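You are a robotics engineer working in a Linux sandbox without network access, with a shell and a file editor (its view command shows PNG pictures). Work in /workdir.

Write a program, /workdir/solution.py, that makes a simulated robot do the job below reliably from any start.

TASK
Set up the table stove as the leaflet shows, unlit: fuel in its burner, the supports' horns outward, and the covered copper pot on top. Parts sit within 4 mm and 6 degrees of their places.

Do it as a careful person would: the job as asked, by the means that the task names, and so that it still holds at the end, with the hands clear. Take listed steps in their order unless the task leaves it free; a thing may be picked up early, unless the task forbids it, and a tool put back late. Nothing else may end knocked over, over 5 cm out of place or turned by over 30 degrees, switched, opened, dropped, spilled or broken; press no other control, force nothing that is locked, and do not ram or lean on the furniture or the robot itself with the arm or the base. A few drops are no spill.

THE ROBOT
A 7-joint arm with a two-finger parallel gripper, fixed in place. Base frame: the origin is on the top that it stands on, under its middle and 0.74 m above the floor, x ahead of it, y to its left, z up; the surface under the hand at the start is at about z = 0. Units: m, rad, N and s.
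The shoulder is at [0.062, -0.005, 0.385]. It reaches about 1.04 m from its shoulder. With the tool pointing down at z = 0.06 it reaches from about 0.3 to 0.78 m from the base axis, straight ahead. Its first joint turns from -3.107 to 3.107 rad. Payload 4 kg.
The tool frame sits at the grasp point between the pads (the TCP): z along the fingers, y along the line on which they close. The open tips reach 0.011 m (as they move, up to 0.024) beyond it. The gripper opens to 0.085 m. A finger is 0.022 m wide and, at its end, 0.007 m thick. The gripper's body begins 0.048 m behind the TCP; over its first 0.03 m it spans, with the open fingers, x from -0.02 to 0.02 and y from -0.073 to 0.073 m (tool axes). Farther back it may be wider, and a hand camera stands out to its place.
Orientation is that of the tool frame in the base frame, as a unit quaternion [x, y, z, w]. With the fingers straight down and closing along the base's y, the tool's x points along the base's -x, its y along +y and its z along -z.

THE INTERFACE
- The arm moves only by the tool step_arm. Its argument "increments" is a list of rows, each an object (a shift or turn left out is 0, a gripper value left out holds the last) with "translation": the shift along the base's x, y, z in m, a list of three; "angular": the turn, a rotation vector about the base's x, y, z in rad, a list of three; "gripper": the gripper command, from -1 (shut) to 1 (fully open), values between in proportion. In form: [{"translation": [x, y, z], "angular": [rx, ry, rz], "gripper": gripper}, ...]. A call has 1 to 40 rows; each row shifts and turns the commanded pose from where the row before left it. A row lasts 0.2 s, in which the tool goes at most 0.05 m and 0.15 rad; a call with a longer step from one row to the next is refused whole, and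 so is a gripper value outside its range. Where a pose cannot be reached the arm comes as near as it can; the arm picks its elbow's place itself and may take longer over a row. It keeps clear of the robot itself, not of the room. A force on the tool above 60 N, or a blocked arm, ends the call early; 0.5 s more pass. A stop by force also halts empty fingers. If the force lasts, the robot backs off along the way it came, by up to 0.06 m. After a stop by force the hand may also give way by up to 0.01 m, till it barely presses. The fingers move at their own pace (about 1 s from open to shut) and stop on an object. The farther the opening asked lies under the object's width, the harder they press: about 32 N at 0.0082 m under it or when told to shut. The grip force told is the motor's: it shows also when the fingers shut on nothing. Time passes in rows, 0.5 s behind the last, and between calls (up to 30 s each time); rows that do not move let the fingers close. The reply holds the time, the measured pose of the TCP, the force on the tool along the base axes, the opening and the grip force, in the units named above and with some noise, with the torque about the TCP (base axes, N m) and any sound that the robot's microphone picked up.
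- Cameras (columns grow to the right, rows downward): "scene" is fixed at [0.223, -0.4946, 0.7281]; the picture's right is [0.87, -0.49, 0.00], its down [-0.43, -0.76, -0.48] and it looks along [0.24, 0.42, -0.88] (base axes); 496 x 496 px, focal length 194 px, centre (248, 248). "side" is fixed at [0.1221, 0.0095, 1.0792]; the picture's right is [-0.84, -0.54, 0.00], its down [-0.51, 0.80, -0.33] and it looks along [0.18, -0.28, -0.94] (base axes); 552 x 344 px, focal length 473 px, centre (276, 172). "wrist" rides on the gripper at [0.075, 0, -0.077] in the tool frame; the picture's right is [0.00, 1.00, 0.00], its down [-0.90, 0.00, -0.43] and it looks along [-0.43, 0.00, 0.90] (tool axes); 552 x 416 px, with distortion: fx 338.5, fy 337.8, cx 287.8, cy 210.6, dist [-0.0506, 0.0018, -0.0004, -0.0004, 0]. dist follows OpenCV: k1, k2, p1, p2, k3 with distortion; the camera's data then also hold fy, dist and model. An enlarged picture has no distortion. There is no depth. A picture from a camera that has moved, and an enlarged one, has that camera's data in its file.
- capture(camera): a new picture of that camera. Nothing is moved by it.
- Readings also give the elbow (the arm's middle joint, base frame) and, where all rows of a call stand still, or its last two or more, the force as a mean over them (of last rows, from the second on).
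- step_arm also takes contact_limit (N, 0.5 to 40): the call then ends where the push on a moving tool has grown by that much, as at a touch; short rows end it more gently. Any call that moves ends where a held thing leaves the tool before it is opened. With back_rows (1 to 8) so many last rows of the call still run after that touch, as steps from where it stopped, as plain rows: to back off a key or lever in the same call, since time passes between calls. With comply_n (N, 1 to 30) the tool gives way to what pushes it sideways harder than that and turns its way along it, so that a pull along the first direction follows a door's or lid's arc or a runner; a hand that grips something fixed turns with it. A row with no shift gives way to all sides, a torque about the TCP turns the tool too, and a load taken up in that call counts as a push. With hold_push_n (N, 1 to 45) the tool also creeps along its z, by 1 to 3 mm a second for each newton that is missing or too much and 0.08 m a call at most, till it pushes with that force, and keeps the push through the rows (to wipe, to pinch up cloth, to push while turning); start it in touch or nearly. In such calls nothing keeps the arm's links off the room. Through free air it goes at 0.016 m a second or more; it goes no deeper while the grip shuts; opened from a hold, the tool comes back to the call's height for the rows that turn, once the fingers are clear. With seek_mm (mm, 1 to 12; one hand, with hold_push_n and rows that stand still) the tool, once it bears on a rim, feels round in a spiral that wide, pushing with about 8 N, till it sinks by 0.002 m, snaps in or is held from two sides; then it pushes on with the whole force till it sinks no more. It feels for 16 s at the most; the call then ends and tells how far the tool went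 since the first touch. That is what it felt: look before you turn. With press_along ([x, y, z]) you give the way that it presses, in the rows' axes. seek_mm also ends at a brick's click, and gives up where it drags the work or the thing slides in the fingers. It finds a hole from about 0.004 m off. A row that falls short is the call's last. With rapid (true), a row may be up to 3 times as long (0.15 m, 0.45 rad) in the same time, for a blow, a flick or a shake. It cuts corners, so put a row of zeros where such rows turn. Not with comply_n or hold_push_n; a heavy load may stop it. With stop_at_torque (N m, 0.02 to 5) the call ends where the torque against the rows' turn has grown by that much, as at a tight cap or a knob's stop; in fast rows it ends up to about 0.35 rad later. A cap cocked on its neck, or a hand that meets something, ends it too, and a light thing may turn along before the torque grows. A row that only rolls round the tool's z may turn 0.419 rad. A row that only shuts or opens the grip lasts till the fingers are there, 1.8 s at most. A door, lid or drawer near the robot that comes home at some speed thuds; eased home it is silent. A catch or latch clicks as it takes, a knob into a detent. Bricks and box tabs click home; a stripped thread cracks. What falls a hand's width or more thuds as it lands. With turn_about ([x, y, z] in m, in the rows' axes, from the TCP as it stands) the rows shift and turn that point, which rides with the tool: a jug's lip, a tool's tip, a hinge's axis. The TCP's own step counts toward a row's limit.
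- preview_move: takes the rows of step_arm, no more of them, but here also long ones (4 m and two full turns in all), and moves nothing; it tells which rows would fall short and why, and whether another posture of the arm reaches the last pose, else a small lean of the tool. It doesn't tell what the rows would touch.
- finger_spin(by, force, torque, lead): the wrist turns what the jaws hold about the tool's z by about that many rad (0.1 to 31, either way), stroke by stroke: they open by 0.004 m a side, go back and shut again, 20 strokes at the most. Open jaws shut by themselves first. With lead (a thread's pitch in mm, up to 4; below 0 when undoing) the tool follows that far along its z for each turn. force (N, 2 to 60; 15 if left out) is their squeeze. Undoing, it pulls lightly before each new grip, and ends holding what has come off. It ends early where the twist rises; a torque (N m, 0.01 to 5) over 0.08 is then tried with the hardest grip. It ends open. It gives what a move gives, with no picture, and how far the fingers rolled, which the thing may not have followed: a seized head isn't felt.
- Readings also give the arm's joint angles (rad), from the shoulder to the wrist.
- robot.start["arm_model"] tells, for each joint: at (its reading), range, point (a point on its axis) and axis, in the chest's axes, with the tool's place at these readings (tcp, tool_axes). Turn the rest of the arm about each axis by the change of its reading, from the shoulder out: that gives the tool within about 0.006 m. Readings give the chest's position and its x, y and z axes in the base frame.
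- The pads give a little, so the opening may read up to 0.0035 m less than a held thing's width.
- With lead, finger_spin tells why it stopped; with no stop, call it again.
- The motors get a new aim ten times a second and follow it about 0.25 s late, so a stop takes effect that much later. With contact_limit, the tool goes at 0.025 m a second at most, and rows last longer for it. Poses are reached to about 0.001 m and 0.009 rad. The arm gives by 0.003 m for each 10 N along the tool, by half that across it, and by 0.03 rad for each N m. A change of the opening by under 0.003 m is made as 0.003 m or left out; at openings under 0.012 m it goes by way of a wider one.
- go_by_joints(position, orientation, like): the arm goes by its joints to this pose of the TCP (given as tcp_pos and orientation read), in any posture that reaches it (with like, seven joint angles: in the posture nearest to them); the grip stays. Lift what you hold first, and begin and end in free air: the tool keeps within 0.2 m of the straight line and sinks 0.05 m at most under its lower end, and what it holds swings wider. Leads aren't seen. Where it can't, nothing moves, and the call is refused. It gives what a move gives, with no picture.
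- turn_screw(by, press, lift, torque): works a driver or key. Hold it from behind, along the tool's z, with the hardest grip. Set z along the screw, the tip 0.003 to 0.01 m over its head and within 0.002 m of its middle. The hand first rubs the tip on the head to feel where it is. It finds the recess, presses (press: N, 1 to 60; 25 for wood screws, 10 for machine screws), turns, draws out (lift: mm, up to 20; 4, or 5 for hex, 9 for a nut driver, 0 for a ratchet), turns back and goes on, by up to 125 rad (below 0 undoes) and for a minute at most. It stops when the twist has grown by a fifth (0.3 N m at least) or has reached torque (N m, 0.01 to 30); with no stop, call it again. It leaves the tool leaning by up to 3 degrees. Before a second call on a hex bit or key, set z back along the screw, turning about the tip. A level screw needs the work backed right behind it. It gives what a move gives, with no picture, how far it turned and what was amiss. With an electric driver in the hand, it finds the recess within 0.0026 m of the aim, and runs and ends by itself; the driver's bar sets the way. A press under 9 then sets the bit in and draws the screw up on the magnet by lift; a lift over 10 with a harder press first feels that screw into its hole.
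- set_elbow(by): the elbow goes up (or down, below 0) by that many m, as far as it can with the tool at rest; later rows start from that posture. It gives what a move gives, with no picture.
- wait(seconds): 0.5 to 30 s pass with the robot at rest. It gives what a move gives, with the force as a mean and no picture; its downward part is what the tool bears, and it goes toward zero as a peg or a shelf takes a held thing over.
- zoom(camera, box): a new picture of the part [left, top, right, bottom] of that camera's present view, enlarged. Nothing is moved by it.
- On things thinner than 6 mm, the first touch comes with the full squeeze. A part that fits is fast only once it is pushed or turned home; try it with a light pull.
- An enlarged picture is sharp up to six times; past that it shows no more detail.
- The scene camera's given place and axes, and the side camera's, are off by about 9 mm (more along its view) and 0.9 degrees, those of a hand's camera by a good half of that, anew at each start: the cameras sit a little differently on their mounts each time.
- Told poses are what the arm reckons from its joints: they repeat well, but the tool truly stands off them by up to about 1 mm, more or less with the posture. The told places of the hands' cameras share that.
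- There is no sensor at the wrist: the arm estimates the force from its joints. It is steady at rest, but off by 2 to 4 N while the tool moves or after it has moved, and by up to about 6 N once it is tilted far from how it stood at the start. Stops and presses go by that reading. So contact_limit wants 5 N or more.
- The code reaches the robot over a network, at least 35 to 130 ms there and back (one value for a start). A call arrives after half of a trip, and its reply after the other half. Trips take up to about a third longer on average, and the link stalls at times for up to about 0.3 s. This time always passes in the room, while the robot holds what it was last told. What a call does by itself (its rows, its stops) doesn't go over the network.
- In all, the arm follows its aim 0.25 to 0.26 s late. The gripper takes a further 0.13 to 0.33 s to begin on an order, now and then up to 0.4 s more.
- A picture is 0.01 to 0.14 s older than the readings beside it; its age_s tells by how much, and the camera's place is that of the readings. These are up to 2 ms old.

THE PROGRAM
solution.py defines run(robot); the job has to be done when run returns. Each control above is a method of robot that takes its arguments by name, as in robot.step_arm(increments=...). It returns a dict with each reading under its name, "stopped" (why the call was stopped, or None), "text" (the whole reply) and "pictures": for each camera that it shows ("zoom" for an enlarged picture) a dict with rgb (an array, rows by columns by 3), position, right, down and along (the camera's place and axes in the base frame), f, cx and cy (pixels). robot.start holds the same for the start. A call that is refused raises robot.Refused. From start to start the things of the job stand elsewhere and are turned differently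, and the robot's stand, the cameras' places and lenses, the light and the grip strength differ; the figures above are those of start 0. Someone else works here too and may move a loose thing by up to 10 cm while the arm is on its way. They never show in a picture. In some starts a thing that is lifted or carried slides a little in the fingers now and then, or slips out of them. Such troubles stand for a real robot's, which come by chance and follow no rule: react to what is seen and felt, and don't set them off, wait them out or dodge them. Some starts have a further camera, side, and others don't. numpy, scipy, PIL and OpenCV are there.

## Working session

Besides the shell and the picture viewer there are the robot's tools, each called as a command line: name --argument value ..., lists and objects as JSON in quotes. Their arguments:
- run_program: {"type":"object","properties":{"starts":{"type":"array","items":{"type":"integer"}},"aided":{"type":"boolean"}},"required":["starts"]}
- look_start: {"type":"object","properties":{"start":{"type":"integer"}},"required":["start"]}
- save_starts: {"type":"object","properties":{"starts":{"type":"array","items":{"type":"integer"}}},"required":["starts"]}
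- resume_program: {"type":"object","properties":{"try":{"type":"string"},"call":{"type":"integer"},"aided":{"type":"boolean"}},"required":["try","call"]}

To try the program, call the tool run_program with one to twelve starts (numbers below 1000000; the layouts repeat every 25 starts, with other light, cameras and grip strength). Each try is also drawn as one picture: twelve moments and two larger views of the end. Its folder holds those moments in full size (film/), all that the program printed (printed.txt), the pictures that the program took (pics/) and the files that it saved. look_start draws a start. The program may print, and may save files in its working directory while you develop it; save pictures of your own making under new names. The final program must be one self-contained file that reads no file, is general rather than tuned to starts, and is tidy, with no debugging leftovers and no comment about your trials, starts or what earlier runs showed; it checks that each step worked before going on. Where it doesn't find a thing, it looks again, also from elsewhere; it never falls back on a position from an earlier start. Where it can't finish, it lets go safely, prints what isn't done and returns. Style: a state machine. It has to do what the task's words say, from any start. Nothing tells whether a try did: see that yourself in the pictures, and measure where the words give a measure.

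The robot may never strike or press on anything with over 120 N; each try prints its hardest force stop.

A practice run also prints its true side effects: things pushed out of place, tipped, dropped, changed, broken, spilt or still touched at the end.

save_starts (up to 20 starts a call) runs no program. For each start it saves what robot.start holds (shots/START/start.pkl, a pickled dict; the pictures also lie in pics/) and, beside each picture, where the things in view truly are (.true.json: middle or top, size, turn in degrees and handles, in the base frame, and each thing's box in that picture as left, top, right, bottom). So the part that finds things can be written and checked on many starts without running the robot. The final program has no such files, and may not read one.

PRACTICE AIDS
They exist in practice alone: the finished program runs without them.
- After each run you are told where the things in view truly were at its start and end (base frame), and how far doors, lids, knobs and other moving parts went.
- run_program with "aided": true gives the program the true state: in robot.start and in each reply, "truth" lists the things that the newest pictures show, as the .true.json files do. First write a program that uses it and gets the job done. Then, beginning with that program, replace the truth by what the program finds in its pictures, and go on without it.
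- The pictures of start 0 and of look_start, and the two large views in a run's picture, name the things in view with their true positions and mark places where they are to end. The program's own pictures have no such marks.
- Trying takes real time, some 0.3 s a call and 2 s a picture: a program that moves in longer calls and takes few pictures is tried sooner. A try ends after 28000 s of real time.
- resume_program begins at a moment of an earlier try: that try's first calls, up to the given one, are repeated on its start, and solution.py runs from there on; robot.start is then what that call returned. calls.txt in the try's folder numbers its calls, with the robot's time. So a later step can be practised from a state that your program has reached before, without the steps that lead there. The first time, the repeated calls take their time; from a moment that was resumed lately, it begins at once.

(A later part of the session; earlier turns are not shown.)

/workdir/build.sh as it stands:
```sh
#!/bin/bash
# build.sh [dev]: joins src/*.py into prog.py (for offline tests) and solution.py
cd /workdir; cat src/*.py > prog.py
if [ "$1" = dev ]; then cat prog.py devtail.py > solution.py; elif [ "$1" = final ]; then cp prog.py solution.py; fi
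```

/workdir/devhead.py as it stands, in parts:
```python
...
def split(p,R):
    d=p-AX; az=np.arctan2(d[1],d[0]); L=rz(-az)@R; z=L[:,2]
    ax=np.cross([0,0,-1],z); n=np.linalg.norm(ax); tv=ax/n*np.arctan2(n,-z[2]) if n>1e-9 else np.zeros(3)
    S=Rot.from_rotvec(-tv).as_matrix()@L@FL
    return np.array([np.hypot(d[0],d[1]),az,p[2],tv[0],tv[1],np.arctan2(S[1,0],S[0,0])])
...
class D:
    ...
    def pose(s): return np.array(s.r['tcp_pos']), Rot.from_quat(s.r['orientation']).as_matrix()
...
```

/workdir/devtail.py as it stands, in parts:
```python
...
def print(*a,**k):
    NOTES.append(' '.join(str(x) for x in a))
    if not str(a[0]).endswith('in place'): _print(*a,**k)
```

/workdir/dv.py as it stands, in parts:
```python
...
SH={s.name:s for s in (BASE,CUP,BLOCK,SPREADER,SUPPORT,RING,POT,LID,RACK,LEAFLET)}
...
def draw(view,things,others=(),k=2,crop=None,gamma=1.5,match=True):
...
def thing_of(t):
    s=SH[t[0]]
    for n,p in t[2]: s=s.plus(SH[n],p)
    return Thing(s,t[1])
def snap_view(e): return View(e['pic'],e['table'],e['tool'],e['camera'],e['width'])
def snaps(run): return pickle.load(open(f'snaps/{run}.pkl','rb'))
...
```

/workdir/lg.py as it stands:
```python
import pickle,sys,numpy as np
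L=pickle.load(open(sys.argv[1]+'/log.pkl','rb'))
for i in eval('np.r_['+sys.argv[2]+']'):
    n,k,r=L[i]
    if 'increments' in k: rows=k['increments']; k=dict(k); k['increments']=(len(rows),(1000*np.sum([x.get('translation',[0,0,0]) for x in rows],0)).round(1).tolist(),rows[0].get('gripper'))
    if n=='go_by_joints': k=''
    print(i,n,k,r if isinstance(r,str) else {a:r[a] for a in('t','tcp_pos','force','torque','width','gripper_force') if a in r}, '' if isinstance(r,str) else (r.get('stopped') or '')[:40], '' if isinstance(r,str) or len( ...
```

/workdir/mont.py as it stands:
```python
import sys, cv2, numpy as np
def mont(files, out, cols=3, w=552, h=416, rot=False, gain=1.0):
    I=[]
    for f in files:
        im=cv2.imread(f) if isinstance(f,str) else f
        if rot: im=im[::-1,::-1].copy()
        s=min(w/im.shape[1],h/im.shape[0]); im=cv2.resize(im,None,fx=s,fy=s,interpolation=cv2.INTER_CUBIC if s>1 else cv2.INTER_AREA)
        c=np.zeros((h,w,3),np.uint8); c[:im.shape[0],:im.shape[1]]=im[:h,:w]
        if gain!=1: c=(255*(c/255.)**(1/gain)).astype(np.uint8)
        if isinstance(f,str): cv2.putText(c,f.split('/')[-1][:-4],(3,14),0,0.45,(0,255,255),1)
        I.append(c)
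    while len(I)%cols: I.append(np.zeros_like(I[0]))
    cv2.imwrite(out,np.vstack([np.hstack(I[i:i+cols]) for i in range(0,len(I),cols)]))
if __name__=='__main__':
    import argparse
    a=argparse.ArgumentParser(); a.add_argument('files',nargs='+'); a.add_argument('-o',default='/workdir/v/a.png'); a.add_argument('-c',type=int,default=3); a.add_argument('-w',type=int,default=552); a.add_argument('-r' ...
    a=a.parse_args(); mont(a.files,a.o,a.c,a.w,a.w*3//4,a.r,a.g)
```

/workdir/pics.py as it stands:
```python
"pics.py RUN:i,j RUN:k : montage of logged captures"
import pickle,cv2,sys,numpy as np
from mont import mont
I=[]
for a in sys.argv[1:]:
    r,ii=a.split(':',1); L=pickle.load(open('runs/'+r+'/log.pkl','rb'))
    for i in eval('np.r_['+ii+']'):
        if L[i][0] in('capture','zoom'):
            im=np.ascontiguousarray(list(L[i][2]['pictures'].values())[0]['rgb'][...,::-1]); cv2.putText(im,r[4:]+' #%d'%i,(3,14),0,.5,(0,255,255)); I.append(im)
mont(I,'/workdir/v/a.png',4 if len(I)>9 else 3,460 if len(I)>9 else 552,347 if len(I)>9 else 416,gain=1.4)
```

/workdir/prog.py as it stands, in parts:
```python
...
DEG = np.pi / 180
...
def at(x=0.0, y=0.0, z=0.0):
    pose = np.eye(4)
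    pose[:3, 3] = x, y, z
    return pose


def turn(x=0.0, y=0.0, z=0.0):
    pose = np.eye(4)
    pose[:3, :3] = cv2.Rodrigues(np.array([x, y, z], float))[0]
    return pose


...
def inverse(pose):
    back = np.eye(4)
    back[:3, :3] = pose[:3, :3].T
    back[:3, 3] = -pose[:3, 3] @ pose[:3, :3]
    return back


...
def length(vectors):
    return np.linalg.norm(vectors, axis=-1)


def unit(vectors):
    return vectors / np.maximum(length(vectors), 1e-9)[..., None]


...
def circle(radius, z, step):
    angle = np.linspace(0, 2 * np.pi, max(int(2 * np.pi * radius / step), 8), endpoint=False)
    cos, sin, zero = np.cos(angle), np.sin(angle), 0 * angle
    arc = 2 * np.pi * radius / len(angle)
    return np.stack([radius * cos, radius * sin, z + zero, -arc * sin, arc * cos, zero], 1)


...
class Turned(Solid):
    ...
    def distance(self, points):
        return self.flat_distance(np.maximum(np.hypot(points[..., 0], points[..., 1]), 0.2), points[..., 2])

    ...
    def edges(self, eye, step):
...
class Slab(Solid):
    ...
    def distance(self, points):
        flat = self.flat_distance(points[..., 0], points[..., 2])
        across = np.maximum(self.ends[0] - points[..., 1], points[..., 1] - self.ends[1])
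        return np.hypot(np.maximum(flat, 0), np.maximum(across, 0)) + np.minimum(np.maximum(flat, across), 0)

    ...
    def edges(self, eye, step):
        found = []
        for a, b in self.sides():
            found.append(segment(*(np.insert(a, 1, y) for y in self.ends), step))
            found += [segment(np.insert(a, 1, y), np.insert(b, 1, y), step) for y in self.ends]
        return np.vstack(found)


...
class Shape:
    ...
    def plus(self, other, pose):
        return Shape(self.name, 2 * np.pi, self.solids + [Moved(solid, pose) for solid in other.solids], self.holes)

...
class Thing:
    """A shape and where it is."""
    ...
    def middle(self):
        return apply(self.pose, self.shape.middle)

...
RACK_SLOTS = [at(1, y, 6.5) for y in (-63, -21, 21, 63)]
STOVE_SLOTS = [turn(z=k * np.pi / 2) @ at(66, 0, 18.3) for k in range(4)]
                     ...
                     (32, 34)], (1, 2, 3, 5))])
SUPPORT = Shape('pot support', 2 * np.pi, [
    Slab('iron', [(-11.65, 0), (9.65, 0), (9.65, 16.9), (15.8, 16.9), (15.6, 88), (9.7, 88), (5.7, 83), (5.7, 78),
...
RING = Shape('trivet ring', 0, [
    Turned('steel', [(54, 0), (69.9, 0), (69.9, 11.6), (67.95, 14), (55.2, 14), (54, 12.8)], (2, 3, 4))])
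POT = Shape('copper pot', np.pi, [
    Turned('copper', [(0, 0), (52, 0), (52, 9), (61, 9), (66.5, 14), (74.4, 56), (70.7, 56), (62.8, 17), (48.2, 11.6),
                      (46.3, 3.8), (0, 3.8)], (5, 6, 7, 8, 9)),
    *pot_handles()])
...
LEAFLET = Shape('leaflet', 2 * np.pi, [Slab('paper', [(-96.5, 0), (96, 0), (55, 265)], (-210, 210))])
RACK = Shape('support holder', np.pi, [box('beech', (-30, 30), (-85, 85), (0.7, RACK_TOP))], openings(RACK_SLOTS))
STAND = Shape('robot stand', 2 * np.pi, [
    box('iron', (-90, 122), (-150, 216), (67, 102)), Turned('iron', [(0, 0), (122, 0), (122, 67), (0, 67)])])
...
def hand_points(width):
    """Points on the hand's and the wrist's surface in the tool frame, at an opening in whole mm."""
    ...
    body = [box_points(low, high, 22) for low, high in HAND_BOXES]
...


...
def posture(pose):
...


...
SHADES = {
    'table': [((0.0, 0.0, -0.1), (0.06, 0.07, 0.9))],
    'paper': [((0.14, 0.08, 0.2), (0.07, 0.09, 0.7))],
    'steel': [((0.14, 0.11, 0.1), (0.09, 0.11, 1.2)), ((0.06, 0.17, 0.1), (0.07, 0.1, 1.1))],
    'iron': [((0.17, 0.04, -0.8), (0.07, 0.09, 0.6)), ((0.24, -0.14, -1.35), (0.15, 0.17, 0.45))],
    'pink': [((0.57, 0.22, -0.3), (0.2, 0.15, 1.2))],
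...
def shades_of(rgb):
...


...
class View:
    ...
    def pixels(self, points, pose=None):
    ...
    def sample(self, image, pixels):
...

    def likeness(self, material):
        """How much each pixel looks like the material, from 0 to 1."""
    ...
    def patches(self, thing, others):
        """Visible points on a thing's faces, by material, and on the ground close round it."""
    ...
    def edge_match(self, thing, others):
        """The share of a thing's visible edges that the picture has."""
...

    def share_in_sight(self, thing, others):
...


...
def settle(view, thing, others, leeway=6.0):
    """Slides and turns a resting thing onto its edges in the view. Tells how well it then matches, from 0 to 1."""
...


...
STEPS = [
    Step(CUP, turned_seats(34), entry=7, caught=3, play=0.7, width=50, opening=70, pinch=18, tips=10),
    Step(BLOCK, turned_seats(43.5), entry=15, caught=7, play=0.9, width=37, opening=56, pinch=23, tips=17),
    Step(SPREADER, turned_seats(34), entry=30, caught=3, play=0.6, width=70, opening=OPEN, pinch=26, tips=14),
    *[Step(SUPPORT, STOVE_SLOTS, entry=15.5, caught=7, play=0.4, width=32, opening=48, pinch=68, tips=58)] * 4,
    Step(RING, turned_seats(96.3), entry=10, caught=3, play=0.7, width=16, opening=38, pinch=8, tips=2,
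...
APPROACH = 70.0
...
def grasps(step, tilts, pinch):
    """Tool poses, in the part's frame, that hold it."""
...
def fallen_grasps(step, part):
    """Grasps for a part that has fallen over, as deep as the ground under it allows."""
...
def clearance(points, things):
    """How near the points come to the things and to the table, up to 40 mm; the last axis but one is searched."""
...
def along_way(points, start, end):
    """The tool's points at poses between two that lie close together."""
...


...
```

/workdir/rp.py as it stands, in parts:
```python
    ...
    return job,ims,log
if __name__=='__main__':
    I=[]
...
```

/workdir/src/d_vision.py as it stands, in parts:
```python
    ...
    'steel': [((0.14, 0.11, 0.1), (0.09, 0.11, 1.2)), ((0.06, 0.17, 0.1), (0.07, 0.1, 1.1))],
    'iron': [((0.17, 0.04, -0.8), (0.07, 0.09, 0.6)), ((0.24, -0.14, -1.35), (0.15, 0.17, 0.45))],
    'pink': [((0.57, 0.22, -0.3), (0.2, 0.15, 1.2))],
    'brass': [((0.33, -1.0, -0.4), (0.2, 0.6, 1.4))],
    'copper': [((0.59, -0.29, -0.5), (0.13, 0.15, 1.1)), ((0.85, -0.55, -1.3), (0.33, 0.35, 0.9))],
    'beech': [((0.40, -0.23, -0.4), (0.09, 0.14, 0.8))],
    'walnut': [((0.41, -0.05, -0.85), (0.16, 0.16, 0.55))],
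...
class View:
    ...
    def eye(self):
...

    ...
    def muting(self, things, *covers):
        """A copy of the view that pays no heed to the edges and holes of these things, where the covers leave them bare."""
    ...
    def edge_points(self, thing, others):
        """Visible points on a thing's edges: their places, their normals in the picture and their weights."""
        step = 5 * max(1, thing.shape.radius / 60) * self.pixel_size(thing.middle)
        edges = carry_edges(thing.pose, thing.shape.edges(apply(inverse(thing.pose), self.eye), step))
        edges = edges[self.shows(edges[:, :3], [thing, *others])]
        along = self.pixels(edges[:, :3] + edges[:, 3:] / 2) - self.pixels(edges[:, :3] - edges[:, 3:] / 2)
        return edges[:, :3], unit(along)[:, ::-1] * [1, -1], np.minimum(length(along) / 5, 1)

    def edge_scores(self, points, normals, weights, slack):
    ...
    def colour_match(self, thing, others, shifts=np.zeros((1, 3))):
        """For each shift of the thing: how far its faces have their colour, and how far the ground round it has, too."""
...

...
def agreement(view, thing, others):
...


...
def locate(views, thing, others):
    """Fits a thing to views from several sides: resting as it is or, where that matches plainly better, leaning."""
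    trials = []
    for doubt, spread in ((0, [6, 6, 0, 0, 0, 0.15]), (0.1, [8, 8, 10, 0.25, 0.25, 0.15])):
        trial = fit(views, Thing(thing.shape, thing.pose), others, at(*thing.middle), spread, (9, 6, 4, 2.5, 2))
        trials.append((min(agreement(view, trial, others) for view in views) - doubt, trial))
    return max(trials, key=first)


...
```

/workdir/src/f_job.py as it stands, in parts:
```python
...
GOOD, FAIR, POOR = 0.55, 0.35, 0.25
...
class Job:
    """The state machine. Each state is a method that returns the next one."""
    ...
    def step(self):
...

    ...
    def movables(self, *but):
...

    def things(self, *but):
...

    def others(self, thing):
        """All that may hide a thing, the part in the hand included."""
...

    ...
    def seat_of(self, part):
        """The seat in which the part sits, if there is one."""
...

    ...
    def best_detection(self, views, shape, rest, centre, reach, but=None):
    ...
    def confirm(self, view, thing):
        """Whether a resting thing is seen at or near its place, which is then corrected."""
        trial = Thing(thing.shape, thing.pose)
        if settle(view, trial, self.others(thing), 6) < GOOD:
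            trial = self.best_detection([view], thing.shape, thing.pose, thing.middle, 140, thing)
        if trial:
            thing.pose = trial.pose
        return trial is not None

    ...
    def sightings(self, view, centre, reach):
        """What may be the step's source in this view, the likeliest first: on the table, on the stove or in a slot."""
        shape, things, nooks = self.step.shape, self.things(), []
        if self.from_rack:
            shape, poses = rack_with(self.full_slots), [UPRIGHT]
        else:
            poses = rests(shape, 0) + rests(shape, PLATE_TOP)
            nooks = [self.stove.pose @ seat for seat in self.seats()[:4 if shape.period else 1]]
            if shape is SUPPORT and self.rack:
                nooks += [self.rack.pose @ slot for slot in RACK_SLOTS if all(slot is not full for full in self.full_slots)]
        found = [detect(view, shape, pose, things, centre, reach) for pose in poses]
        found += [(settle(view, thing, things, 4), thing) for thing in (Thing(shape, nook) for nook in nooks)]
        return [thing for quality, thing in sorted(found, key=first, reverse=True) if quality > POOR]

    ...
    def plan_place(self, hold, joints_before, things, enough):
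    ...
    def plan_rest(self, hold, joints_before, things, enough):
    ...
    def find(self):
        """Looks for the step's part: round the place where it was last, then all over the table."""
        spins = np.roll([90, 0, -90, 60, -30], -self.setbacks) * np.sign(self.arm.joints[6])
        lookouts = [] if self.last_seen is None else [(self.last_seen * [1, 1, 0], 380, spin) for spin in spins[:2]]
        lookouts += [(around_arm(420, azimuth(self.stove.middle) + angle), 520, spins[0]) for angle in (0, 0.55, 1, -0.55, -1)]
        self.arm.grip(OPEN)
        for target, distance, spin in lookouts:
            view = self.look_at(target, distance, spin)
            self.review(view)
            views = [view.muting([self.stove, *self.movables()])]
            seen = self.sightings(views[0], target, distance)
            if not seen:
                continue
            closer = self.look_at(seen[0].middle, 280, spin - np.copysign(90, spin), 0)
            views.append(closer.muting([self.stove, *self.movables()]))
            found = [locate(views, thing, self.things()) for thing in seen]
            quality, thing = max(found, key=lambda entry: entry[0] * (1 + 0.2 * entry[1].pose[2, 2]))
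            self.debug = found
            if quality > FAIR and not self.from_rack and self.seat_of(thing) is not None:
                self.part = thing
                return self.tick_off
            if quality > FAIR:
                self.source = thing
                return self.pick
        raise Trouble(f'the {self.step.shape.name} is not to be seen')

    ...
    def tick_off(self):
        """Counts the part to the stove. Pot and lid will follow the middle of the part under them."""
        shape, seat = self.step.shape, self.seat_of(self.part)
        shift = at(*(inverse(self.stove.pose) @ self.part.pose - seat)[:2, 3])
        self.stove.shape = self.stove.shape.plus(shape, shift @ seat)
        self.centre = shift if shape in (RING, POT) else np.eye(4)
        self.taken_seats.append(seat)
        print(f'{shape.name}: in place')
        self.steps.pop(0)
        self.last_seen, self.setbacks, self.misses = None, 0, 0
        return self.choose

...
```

```bash
cd /workdir && cat > t.py <<'EOF'
from dv import *
import glob
# agreement of the rack in approach views; shades of beech and iron
for f in sorted(glob.glob('snaps/015*')):
    S=pickle.load(open(f,'rb')); out=[]
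    for e in S:
        if e['state']=='pick' and e['hold'] is None and e['step']=='pot support' and e['tool'][2,3]>110:
            T=[thing_of(t) for t in e['things']]; R=[t for t in T if t.shape.name=='support holder']
            if not R: continue
            r=R[0]; O=[t for t in T if t is not r]; v=snap_view(e); q=settle(v,r,O,6)
            P=v.patches(r,O); L=[v.sample(v.likeness(m),v.pixels(p[None])).ravel() for m,p in P[:-1]]
            out.append('%.2f(e%.2f b%.2f i%.2f)'%(q,v.edge_match(r,O),L[0].mean(),np.hstack(L[1:]).mean()))
            if len(out)==1:
                sh=shades_of(v.rgb)-v.table
                s=[np.median(v.sample(sh,v.pixels(p[None]))[0],0) for p in (P[0][1],np.vstack([p for _,p in P[1:-1]]))]
    print(f[10:-4],*out[:4],*s)
EOF
python t.py
```

```text
start0 0.65(e0.85 b0.56 i0.55) 0.87(e0.87 b0.70 i0.74) 0.87(e0.87 b0.82 i0.57) 0.92(e0.92 b0.78 i0.82) [ 0.36 -0.2  -0.74] [ 0.33 -0.21 -1.5 ]
start103 0.75(e0.87 b0.66 i0.55) 0.75(e0.88 b0.63 i0.57) 0.85(e0.89 b0.72 i0.53) 0.89(e0.89 b0.87 i0.55) [ 0.37 -0.25 -0.91] [ 0.15  0.03 -1.13]
start107 0.83(e0.86 b0.72 i0.65) 0.81(e0.86 b0.72 i0.58) 0.87(e0.88 b0.74 i0.58) 0.81(e0.91 b0.84 i0.33) [ 0.38 -0.25 -0.86] [ 0.16  0.03 -1.08]
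start109 0.57(e0.84 b0.53 i0.49) 0.70(e0.87 b0.61 i0.60) [ 0.37 -0.25 -1.17] [ 0.14  0.04 -1.36]
start11 0.73(e0.90 b0.58 i0.63) 0.78(e0.90 b0.65 i0.59) 0.90(e0.90 b0.76 i0.56) 0.93(e0.93 b0.80 i0.80) [ 0.39 -0.3  -0.96] [ 0.15  0.05 -1.09]
start17 0.51(e0.88 b0.44 i0.40) 0.49(e0.89 b0.43 i0.36) 0.51(e0.86 b0.47 i0.34) 0.53(e0.88 b0.47 i0.37) [ 0.36 -0.26 -1.05] [ 0.13  0.03 -1.25]
start18 0.86(e0.89 b0.69 i0.70) 0.64(e0.86 b0.63 i0.44) 0.79(e0.82 b0.74 i0.44) 0.91(e0.91 b0.78 i0.77) [ 0.41 -0.23 -0.64] [ 0.29 -0.16 -1.38]
start19 0.90(e0.90 b0.68 i0.90) 0.69(e0.85 b0.59 i0.59) 0.87(e0.87 b0.76 i0.65) 0.90(e0.90 b0.84 i0.67) [ 0.41 -0.28 -0.69] [ 0.22 -0.11 -1.4 ]
start20 0.74(e0.84 b0.66 i0.60) 0.73(e0.86 b0.62 i0.59) 0.88(e0.88 b0.78 i0.50) 0.94(e0.94 b0.83 i0.63) [ 0.37 -0.2  -0.84] [ 0.13  0.03 -1.07]
start21 0.67(e0.86 b0.55 i0.62) 0.73(e0.88 b0.61 i0.58) 0.87(e0.92 b0.71 i0.56) 0.93(e0.93 b0.82 i0.61) [ 0.37 -0.29 -1.  ] [ 0.14  0.06 -1.12]
start23 0.63(e0.84 b0.53 i0.58) 0.68(e0.87 b0.55 i0.59) 0.82(e0.85 b0.72 i0.56) 0.90(e0.92 b0.70 i0.80) [ 0.38 -0.22 -0.89] [ 0.15 -0.   -1.2 ]
start24 0.66(e0.89 b0.53 i0.58) 0.69(e0.88 b0.56 i0.60) 0.92(e0.92 b0.77 i0.62) 0.89(e0.89 b0.83 i0.63) [ 0.39 -0.3  -1.  ] [ 0.15  0.03 -1.09]
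```

```bash
cd /workdir && cat > t_col.py <<'EOF'
from dv import *
import glob,collections
D=collections.defaultdict(list)
for f in sorted(glob.glob('snaps/015*')):
    S=pickle.load(open(f,'rb'))
    for e in S[8::2]:
        T=[thing_of(t) for t in e['things']]; v=snap_view(e); sh=shades_of(cv2.GaussianBlur(v.rgb,(0,0),.8))-v.table
        if e['hold'] is not None: T.append(Thing(SH[e['step']],e['tool']@e['hold']))
        for t in T:
            if t.shape.name in('wall','post','robot stand','leaflet'): continue
            O=[o for o in T if o is not t]
            if v.share_in_sight(t,O)<.3 or v.edge_match(t,O)<.6: continue
            G=collections.defaultdict(list)
            for m,p in v.patches(t,O)[:-1]: G[m].append(p)
            for m,p in G.items():
                p=np.vstack(p)
                if len(p)>15: D[t.shape.name,m].append(v.sample(sh,v.pixels(p[None]))[0])
pickle.dump(dict(D),open('col2.pkl','wb'))
EOF
time python t_col.py; cat > t.py <<'EOF'
from dv import *
D=pickle.load(open('col2.pkl','rb'))
def like(s,m): return 1/(1+np.minimum(np.min([(((s-np.array(a))/np.array(b))**2).sum(-1) for a,b in SHADES[m]],0),100)**3)
for k,L in sorted(D.items()):
    M=np.array([np.median(s,0) for s in L]); q=[like(s,k[1]).mean() for s in L]
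    print(k,len(L),'like',np.percentile(q,[2,10,50]),'| r',np.percentile(M[:,0],[3,50,97]),'b',np.percentile(M[:,1],[3,50,97]),'g',np.percentile(M[:,2],[3,50,97]))
EOF
python t.py
```

```text
('copper pot', 'brass') 7 like [0.28 0.29 0.42] | r [0.18 0.25 0.28] b [-0.64 -0.48 -0.17] g [-0.6  -0.57 -0.37]
('copper pot', 'copper') 62 like [0.49 0.64 0.85] | r [0.53 0.61 0.68] b [-0.38 -0.33 -0.2 ] g [-0.93 -0.65  0.06]
('flame spreader', 'brass') 39 like [0.5  0.6  0.71] | r [0.24 0.38 0.4 ] b [-1.08 -1.   -0.8 ] g [-1.42 -0.82 -0.52]
('fuel block', 'pink') 35 like [0.8  0.83 0.91] | r [0.54 0.63 0.66] b [0.23 0.28 0.3 ] g [-0.85 -0.64  0.02]
('fuel cup', 'steel') 28 like [0.41 0.47 0.67] | r [0.06 0.12 0.15] b [0.07 0.1  0.17] g [-1.02 -0.47 -0.1 ]
('pot support', 'iron') 60 like [0.12 0.17 0.4 ] | r [0.05 0.12 0.29] b [-0.26 -0.08  0.02] g [-1.8  -1.54 -1.17]
('stove base', 'brass') 55 like [0.62 0.67 0.75] | r [0.36 0.4  0.41] b [-1.14 -0.96 -0.72] g [-1.12 -0.58 -0.22]
('stove base', 'iron') 118 like [0.57 0.72 0.84] | r [0.15 0.17 0.2 ] b [0.   0.04 0.07] g [-1.25 -0.79 -0.39]
('stove base', 'steel') 4 like [0.27 0.29 0.38] | r [0.12 0.18 0.59] b [0.01 0.08 0.25] g [-0.81 -0.53 -0.1 ]
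('support holder', 'beech') 88 like [0.46 0.51 0.73] | r [0.36 0.39 0.43] b [-0.31 -0.26 -0.17] g [-1.03 -0.64  0.03]
('support holder', 'iron') 4 like [0.45 0.48 0.66] | r [0.21 0.27 0.32] b [-0.22 -0.19 -0.1 ] g [-1.57 -1.45 -1.34]
('trivet ring', 'steel') 43 like [0.38 0.45 0.64] | r [0.01 0.11 0.14] b [0.02 0.08 0.11] g [-0.45 -0.26  0.04]
('wooden pot lid', 'beech') 25 like [0.55 0.67 0.85] | r [0.39 0.41 0.46] b [-0.32 -0.26 -0.19] g [-0.73 -0.5  -0.21]
real	0m38.889s
user	0m38.738s
sys	0m0.330s
```

```bash
cd /workdir && cat > t.py <<'EOF'
from dv import *
D=pickle.load(open('col2.pkl','rb'))
def like(s,m): return 1/(1+np.minimum(np.min([(((s-np.array(a))/np.array(b))**2).sum(-1) for a,b in m],0),100)**3)
ims=[]
for k,m in ((('pot support','iron'),'iron'),(('stove base','iron'),'iron'),(('support holder','beech'),'beech'),(('trivet ring','steel'),'steel')):
    s=np.vstack(D[k]); row=[]
    for ax in (0,1):
        H=np.histogram2d(-s[:,2],s[:,ax],bins=(140,160),range=((-1,2.5),(-.8,.8)))[0]
        im=cv2.resize((255*(H/H.max())**.35).astype(np.uint8),None,fx=2,fy=2); im=cv2.cvtColor(im,cv2.COLOR_GRAY2BGR)
        for a,b in SHADES[m]: cv2.ellipse(im,(int((a[ax]+.8)*200),int((1-a[2])*80)),(int(b[ax]*200),int(b[2]*80)),0,0,360,(0,255,0))
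        cv2.circle(im,(160,80),3,(0,0,255)); cv2.putText(im,k[0]+' '+'rb'[ax],(3,14),0,.45,(0,255,255)); row.append(im)
    ims.append(np.vstack(row))
cv2.imwrite('v/a.png',np.hstack(ims))
EOF
python t.py
```

```text
(no output)
```

View /workdir/v/a.png

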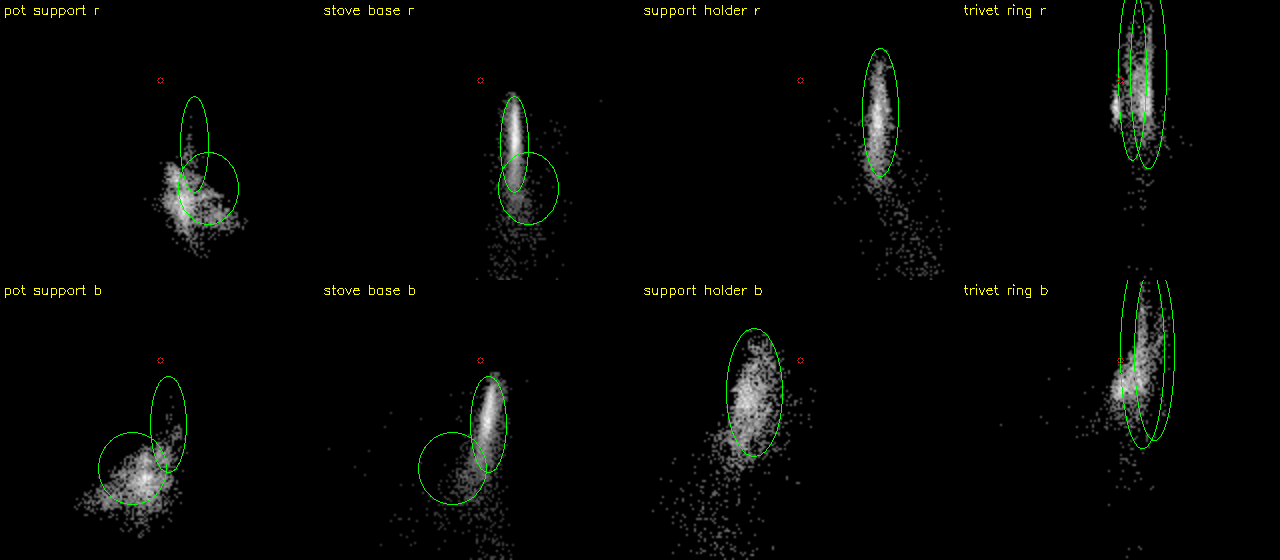

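```bash
cd /workdir && python - <<'EOF'
p='src/d_vision.py'; s=open(p).read()
s=s.replace("""    'iron': [((0.17, 0.04, -0.8), (0.07, 0.09, 0.6)), ((0.24, -0.14, -1.35), (0.15, 0.17, 0.45))],""","""    'iron': [((0.17, 0.05, -0.85), (0.08, 0.1, 0.75)), ((0.18, -0.1, -1.5), (0.2, 0.24, 0.55))],""")
s=s.replace("""    'beech': [((0.40, -0.23, -0.4), (0.09, 0.14, 0.8))],""","""    'beech': [((0.39, -0.25, -0.55), (0.1, 0.17, 1.1))],""")
s=s.replace("""((0.33, -1.0, -0.4), (0.2, 0.6, 1.4))""","""((0.35, -1.0, -0.6), (0.22, 0.6, 1.6))""")
open(p,'w').write(s)
p='src/f_job.py'; s=open(p).read()
s=s.replace("""        trial = Thing(thing.shape, thing.pose)
        if settle(view, trial, self.others(thing), 6) < GOOD:
            trial = self.best_detection([view], thing.shape, thing.pose, thing.middle, 140, thing)
""","""        trial = Thing(thing.shape, thing.pose)
        quality = settle(view, trial, self.others(thing), 6)
        if quality < GOOD:
            moved = self.best_detection([view], thing.shape, thing.pose, thing.middle, 140, thing)
            trial = moved or (trial if quality > FAIR else None)
""")
open(p,'w').write(s)
open('dv.py','a').write('''
class FakeArm: pass
def job_of(e):
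    j=Job.__new__(Job); T=[thing_of(t) for t in e['things']]
    j.fixtures=[t for t in T if t.shape.name in('robot stand','post','wall','leaflet')]
    j.stove=next(t for t in T if t.shape.name=='stove base'); j.rack=next((t for t in T if t.shape.name=='support holder'),None)
    j.loose={t.shape:t for t in T if t not in j.fixtures+[j.stove,j.rack]}
    placed=next(t for t in e['things'] if t[0]=='stove base')[2]
    j.steps=list(STEPS[len(placed):]); j.full_slots=[s for s in RACK_SLOTS if any(np.allclose(s,f) for f in e['full'])]
    j.taken_seats=[s for s in STOVE_SLOTS if any(n=='pot support' and length((p-s)[:3,3])<10 for n,p in placed)]
    j.hold=e['hold']; j.part=None if j.hold is None else Thing(j.step.shape,e['tool']@j.hold)
    j.arm=FakeArm(); j.arm.pose,j.arm.joints,j.arm.width=e['tool'],e['joints'],e['width']
    j.camera,j.table,j.last_seen,j.setbacks,j.misses,j.centre=e['camera'],e['table'],e['last'],0,0,np.eye(4)
    j.bare_spots=[]
    return j
''')
EOF
./build.sh; cat > t_find.py <<'EOF'
from dv import *
I=[]
for a in sys.argv[1:]:
    run,ii=a.split(':'); S={e['i']:e for e in snaps(run)}; F=[i for i in S if S[i]['state']=='find']; 
    if not ii: print(F); continue
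    for i in eval('np.r_['+ii+']'):
        e=S[i]; j=job_of(e); v=snap_view(e); k=F[F.index(i)+1]; v2=snap_view(S[k])
        V=[x.muting([j.stove,*j.movables()]) for x in (v,v2)]; t0=time.time()
        seen=j.sightings(V[0],j.last_seen*[1,1,0],380)
        print(run,i,k,[(round(float(agreement(V[0],t,j.things())),2),t.middle.round().tolist()) for t in seen],'%.1fs'%(time.time()-t0))
        R=sorted([locate(V,t,j.things()) for t in seen],key=first)[::-1]
        for q,t in R: print('   ',round(q,2),t.middle.round(),round(t.pose[2,2],2),[(round(float(x.edge_match(t,j.things())),2),round(float(x.colour_match(t,j.things())[0][0]),2)) for x in V])
        if R: I+=[draw(x,[R[0][1]],j.things(),k=2,crop=90) for x in V]
if I: mont(I,'v/a.png',4,400,400)
EOF
python t_find.py 015_start107: ; python t_find.py 015_start107:123
```

```text
[122, 125, 127, 130, 132, 134, 136, 138, 141, 143, 145, 148, 154, 156, 158, 160, 275, 278]Traceback (most recent call last):
  File "/workdir/t_find.py", line 7, in <module>
    e=S[i]; j=job_of(e); v=snap_view(e); k=F[F.index(i)+1]; v2=snap_view(S[k])
      ~^^^
KeyError: np.int64(123)
```

```bash
cd /workdir && python t_find.py 015_start107:122,127,154,158
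```

```text
015_start107 122 125 [(0.49, [646.0, 91.0, 50.0]), (0.36, [746.0, -136.0, 37.0]), (0.35, [762.0, -158.0, 4.0]), (0.34, [751.0, -146.0, 37.0]), (0.34, [761.0, -156.0, 4.0])] 8.2s
    0.19 [644.  90.  50.] 1.0 [(0.21, 0.62), (0.41, 0.54)]
    0.0 [ 761. -154.    4.] 0.0 [(0.35, 0.76), (0.0, 0.0)]
    0.0 [ 751. -146.   37.] 0.0 [(0.34, 0.86), (0.0, 0.0)]
    0.0 [ 761. -158.    4.] 0.0 [(0.42, 0.82), (0.0, 0.0)]
    0.0 [ 746. -136.   37.] 0.0 [(0.36, 0.78), (0.0, 0.0)]
015_start107 127 130 [] 8.7s
015_start107 154 156 [] 7.8s
015_start107 158 160 [(0.71, [645.0, 92.0, 50.0]), (0.37, [689.0, -137.0, 4.0]), (0.34, [689.0, -136.0, 4.0])] 7.7s
    0.59 [645.  91.  50.] 1.0 [(0.63, 0.62), (0.75, 0.61)]
    0.24 [ 688. -138.    4.] 0.0 [(0.31, 0.81), (0.36, 0.45)]
    0.18 [ 689. -136.    4.] 0.0 [(0.35, 0.77), (0.28, 0.43)]
```

View /workdir/v/a.png

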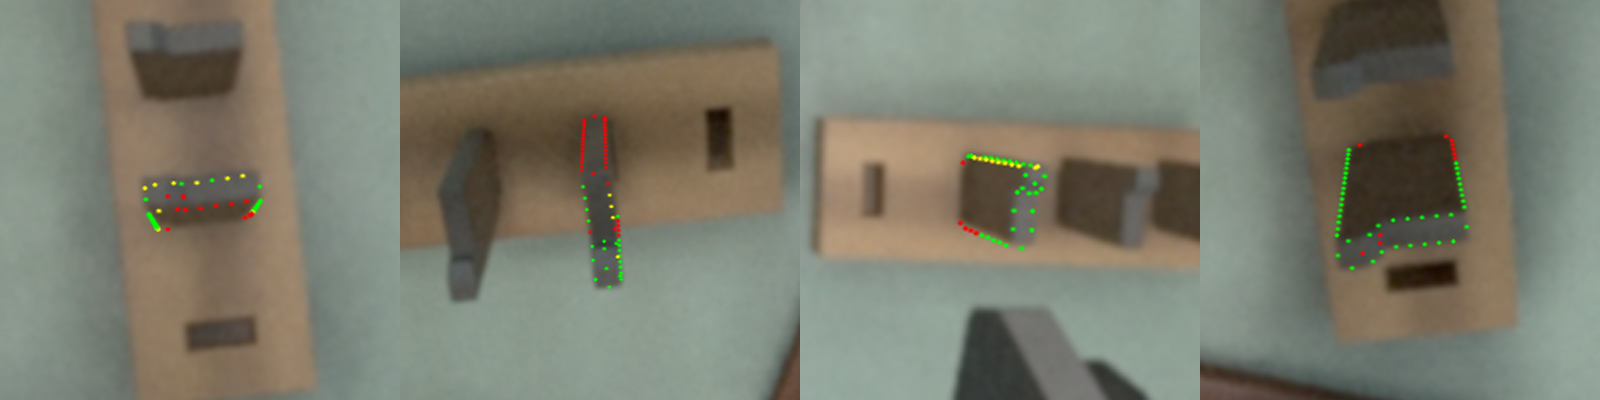

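```bash
cd /workdir && python - <<'EOF'
p='src/d_vision.py'; s=open(p).read()
s=s.replace("""        return edges[:, :3], unit(along)[:, ::-1] * [1, -1], np.minimum(length(along) / 5, 1)
""","""        heed = np.maximum(self.sample(self.heed, self.pixels(edges[:, None, :3]))[:, 0], 0.25)
        return edges[:, :3], unit(along)[:, ::-1] * [1, -1], np.minimum(length(along) / 5, 1) * heed
""")
open(p,'w').write(s)
p='src/f_job.py'; s=open(p).read()
s=s.replace("spin - np.copysign(90, spin), 0)","spin - np.copysign(90, spin))")
open(p,'w').write(s)
EOF
./build.sh; python t_find.py 015_start107:122,127,154,158 | grep -v "^    0\.[01]"; python pics.py 015_start107:127,154 015_start20:217 015_start24:245:252
```

```text
015_start107 122 125 [(0.61, [646.0, 91.0, 50.0]), (0.36, [746.0, -136.0, 37.0]), (0.35, [762.0, -158.0, 4.0]), (0.34, [751.0, -146.0, 37.0]), (0.34, [761.0, -156.0, 4.0])] 7.5s
    0.24 [644.  90.  50.] 1.0 [(0.26, 0.62), (0.6, 0.54)]
015_start107 127 130 [(0.33, [645.0, 91.0, 50.0])] 8.3s
    0.25 [645.  92.  50.] 1.0 [(0.28, 0.58), (0.73, 0.57)]
015_start107 154 156 [(0.26, [645.0, 90.0, 50.0])] 7.4s
    0.22 [645.  91.  50.] 1.0 [(0.29, 0.52), (0.41, 0.55)]
015_start107 158 160 [(0.76, [645.0, 92.0, 50.0]), (0.37, [689.0, -137.0, 4.0]), (0.34, [689.0, -136.0, 4.0])] 7.7s
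    0.6 [645.  91.  50.] 1.0 [(0.65, 0.62), (0.8, 0.61)]
    0.24 [ 688. -138.    4.] 0.0 [(0.31, 0.81), (0.36, 0.45)]
```

View /workdir/v/a.png

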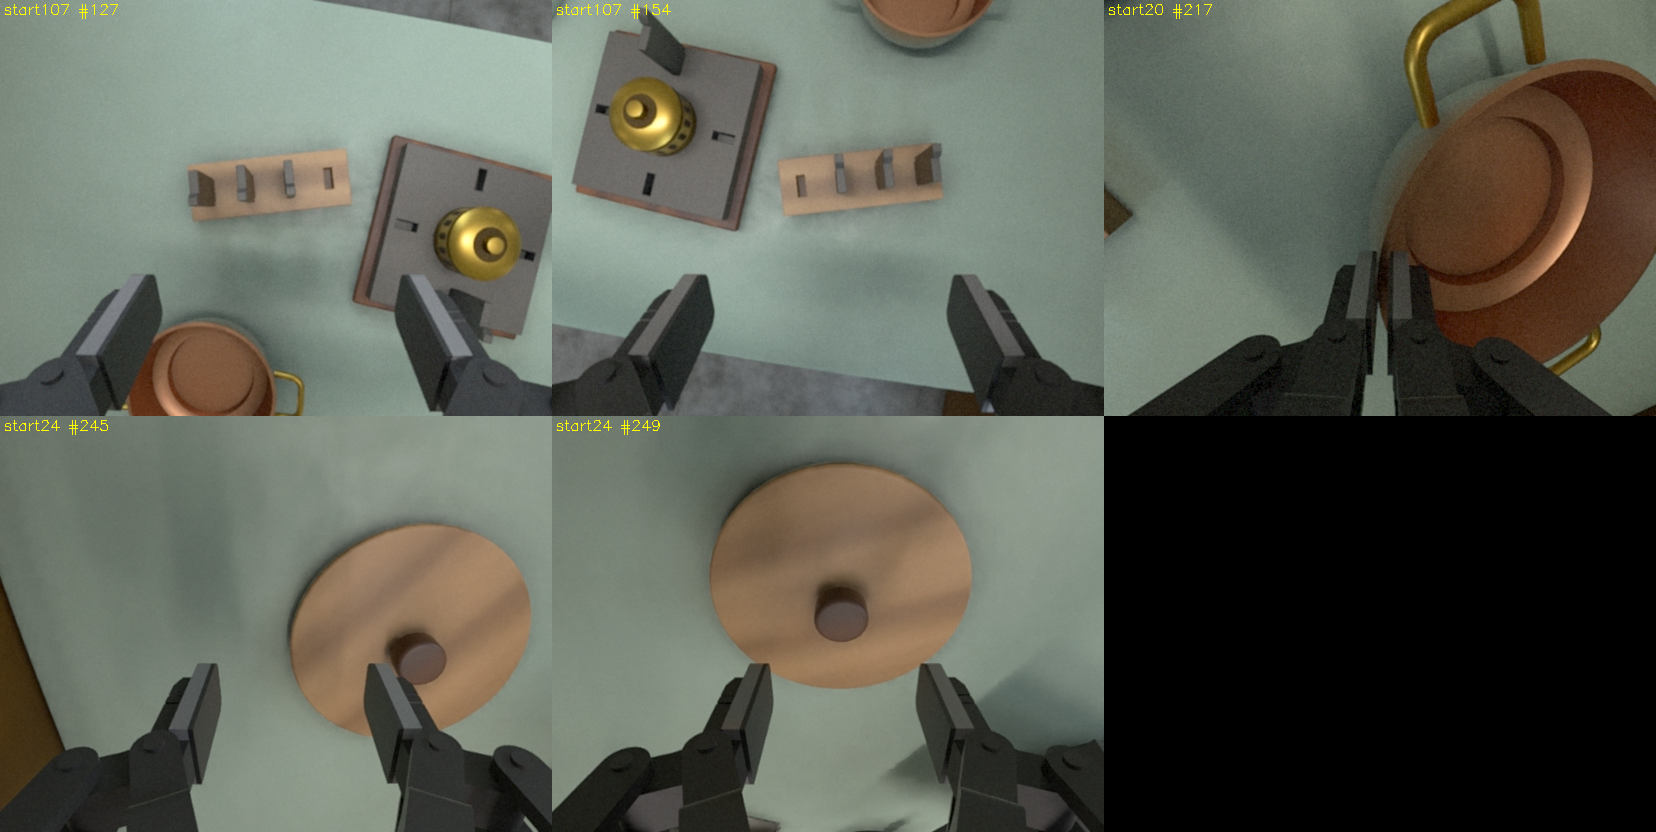

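```bash
cd /workdir && grep -A14 "^#217 hold" runs/015_start20/notes.txt | cut -c1-110; python lg.py runs/015_start20 213:219 | cut -c1-250; python rp.py 015_start20:214,217,220,222 2>/dev/null
```

```text
#217 hold [0.0, -0.9, 17.7, 3.4, -0.2, -0.3] q 0.32 w 4.3 kept 0.15 slid 0.32
#217 picked copper pot 0.5 [-0.2, -0.0, -0.0, 0.0, -0.0, 0.0]
#221 hold [-0.2, -0.4, -0.2, 1.1, 0.2, 0.9] q 0.76 w 4.0 kept 0.48 slid 0.76
   stove [-0.1, -0.6, -0.1, 0.1, -0.2, -0.2] q 0.79
#223 hold [0.0, 0.0, 0.0, -0.0, 0.0, 0.0] q 0.79 w 4.0 kept 0.79 slid 0.79
   stove [-0.1, -0.5, -0.1, 0.1, -0.2, -0.1] q 0.79
#225 at [0.5, 0.3, 14.1, -0.0, -0.1, 0.1]
#226 touch [-1.4, 0.5, -1.0]
#226 at [0.6, 0.4, -0.5, -0.0, -0.1, 0.1]
#229 check [0.4, 0.3, -0.4, 0.2, -0.2, -0.0] [0.84 0.83]
copper pot: in place
#240 hold [-0.3, -0.3, 0.0, -0.5, -0.0, 0.0] q 0.88 w 29.5 kept 0.85 slid 0.88
#240 picked wooden pot lid 0.76 [0.7, -0.4, 0.0, 0.0, -0.0, 0.0]
#244 hold [-0.0, -0.1, -0.0, 0.0, -0.0, 0.1] q 0.77 w 29.5 kept 0.73 slid 0.77
   stove [0.6, 0.6, -0.1, 0.0, -0.0, 0.1] q 0.74
213 step_arm {'increments': (11, [3.5, 9.3, -53.8], None), 'contact_limit': 10} {'t': 313.1, 'tcp_pos': [0.6826, 0.2937, 0.0545], 'force': [-1.7, 0.3, 0.5], 'torque': [-0.1, -0.36, 0.03], 'width': 0.0295, 'gripper_force': 0.1}  
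214 capture {'camera': 'wrist'} {}  
215 step_arm {'increments': (1, [0, 0, 0], -1.0)} {'t': 315.0, 'tcp_pos': [0.683, 0.2933, 0.055], 'force': [-3.2, 0.5, 0.9], 'torque': [0.1, -0.57, 0.3], 'width': 0.004, 'gripper_force': 37.5}  
216 step_arm {'increments': (4, [0.0, 0.0, 35.0], None)} {'t': 316.4, 'tcp_pos': [0.683, 0.2937, 0.0896], 'force': [-2.6, -0.5, 0.7], 'torque': [0.02, -0.55, 0.1], 'width': 0.0043, 'gripper_force': 11.6}  
217 capture {'camera': 'wrist'} {}  
218 go_by_joints  {'t': 319.0, 'tcp_pos': [0.6829, 0.2932, 0.1769], 'force': [-1.9, 0.0, -3.7], 'torque': [-0.29, -0.25, 0.11], 'width': 0.004, 'gripper_force': 37.8}  
replay ends: done
```

View /workdir/v/a.png

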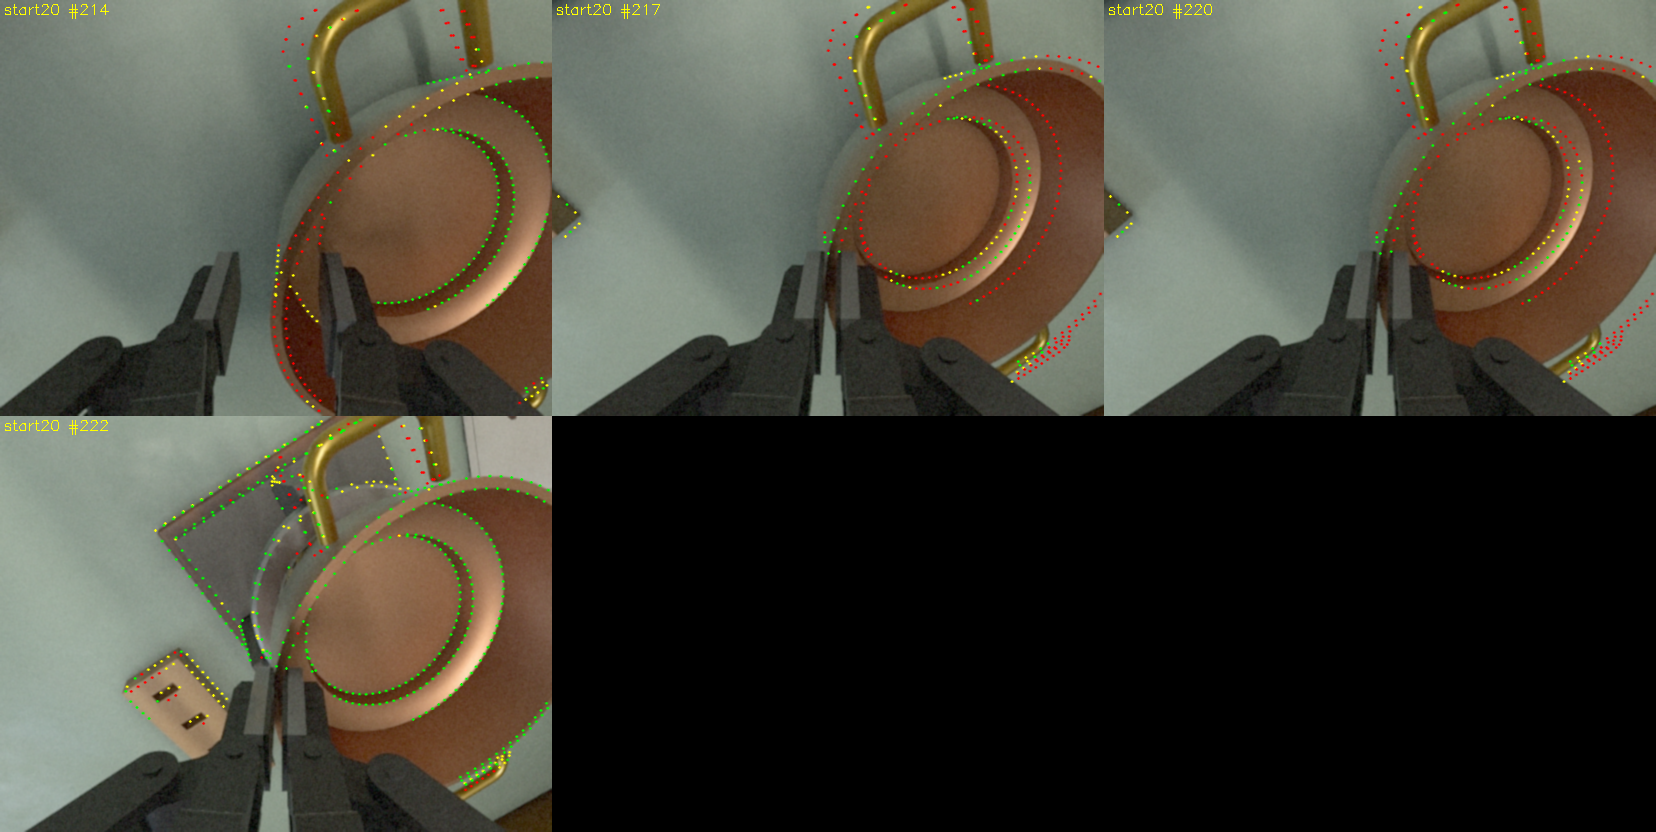

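```bash
cd /workdir && python - <<'EOF'
p='src/f_job.py'; s=open(p).read()
s=s.replace("""        trial = Thing(thing.shape, thing.pose)
        quality = settle(view, trial, self.others(thing), 6)
        if quality < GOOD:
""","""        turns = (0, -3.5, 3.5) if thing.shape is POT else (0,)
        trials = [Thing(thing.shape, thing.pose @ turn(z=angle * DEG)) for angle in turns]
        quality, trial = max(((settle(view, trial, self.others(thing), 6), trial) for trial in trials), key=first)
        if quality < GOOD:
""")
s=s.replace('''        """Counts the part to the stove. Pot and lid will follow the middle of the part under them."""
        shape, seat = self.step.shape, self.seat_of(self.part)
        shift = at(*(inverse(self.stove.pose) @ self.part.pose - seat)[:2, 3])
        self.stove.shape = self.stove.shape.plus(shape, shift @ seat)
        self.centre = shift if shape in (RING, POT) else np.eye(4)
''','''        """Counts the part to the stove. Pot and lid go half way from the stove's middle to that of the part under them."""
        shape, seat = self.step.shape, self.seat_of(self.part)
        shift = (inverse(self.stove.pose) @ self.part.pose - seat)[:2, 3]
        self.stove.shape = self.stove.shape.plus(shape, at(*shift) @ seat)
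        self.centre = at(*shift / 2) if shape in (RING, POT) else np.eye(4)
''')
s=s.replace("quality > POOR]","quality > 0.2]").replace("if quality > FAIR and not self.from_rack","if quality > 0.42 and not self.from_rack").replace("""            if quality > FAIR:
                self.source""","""            if quality > 0.42:
                self.source""")
open(p,'w').write(s)
p='src/d_vision.py'; s=open(p).read()
s=s.replace("trials.append((min(agreement(view, trial, others) for view in views) - doubt, trial))","trials.append((np.mean([agreement(view, trial, others) for view in views]) - doubt, trial))")
open(p,'w').write(s)
EOF
./build.sh; cat > t_plan.py <<'EOF'
from dv import *
import collections
def why(j,part):
    step=j.step; C=collections.Counter(); things=j.things(); best=-99
    for g in (grasps(step,step.tilts,step.pinch) if part.pose[2,2]>.85 else fallen_grasps(step,part)):
        p=part.pose@g; J=posture(p); tl=int(round(np.arccos(-p[2,2])/DEG/15)*15)
        if J is None: C[tl,'ik']+=1; continue
        way=along_way(hand_points(round(step.opening)),p@at(z=-APPROACH),p)
        if posture(p@at(z=-APPROACH)) is None or posture(at(z=60)@p) is None: C[tl,'ik2']+=1; continue
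        c=clearance(way,things).min()
        if c<1.5: C[tl,'hit '+min(things,key=lambda t:t.distance(way.reshape(-1,3)).min()).shape.name+' %.1f'%c]+=1; continue
        C[tl,'place' if j.plan_place(inverse(g),J,j.things(part),1)[0] is not None else 'rest' if j.plan_rest(inverse(g),J,j.things(part),1)[0] is not None else 'nowhere']+=1
    print('   ',sorted(C.items()))
if __name__=='__main__':
  for a in sys.argv[1:]:
    run,ii=a.split(':'); S={e['i']:e for e in snaps(run)}; F=[i for i in S if S[i]['state']=='find']
    for i in eval('np.r_['+ii+']'):
        e=S[F[F.index(i)-1]]; j=job_of(e); V=[snap_view(x).muting([j.stove,*j.movables()]) for x in (e,S[i])]
        q,t=max([locate(V,t,j.things()) for t in j.sightings(V[0],j.last_seen*[1,1,0],380)],key=first)
        j.bare_spots=[t.middle*[1,1,0]]; j.source=t; print(run,i,round(q,2),t.middle.round(),t.pose[:3,2]); why(j,t)
EOF
python t_plan.py 015_start11:80,87,94 015_start109:125
```

```text
015_start11 80 0.81 [ 484. -259.   35.] [-0.98 -0.17  0.  ]
    [((0, 'hit leaflet 0.5'), 4), ((15, 'hit leaflet -1.6'), 4), ((15, 'hit wall -20.2'), 4), ((30, 'hit leaflet -3.1'), 4), ((30, 'hit wall -116.8'), 4), ((45, 'hit wall -152.0'), 4), ((45, 'ik'), 4), ((60, 'hit leaflet -4.0'), 2), ((60, 'ik'), 2)]
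015_start11 87 0.73 [ 484. -259.   35.] [-0.98 -0.18  0.  ]
    [((0, 'hit leaflet 0.9'), 4), ((15, 'hit leaflet -1.1'), 4), ((15, 'hit wall -20.2'), 4), ((30, 'hit leaflet -2.7'), 4), ((30, 'hit wall -116.8'), 4), ((45, 'hit wall -152.0'), 4), ((45, 'ik'), 4), ((60, 'hit leaflet -3.9'), 2), ((60, 'ik'), 2)]
015_start11 94 0.74 [ 483. -258.   35.] [-0.98 -0.2   0.  ]
    [((0, 'rest'), 4), ((15, 'hit leaflet -0.7'), 4), ((15, 'hit wall -17.7'), 4), ((30, 'hit leaflet -2.4'), 4), ((30, 'hit wall -114.4'), 4), ((45, 'hit leaflet -3.4'), 2), ((45, 'hit wall -152.0'), 4), ((45, 'ik'), 2), ((60, 'hit leaflet -4.8'), 2), ((60, 'ik'), 2)]
015_start109 125 0.85 [  38. -200.    4.] [-1.   -0.09  0.  ]
    [((0, 'ik'), 4), ((15, 'ik'), 6), ((15, 'ik2'), 2), ((30, 'hit robot stand -14.3'), 2), ((30, 'hit robot stand -16.5'), 2), ((30, 'ik'), 4), ((45, 'hit robot stand -12.3'), 2), ((45, 'hit robot stand -14.4'), 2), ((45, 'hit robot stand -17.4'), 4), ((60, 'hit robot stand -11.9'), 1), ((60, 'hit robot stand -16.7'), 1), ((60, 'hit robot stand -17.1'), 1), ((60, 'hit robot stand -9.8'), 1)]
```

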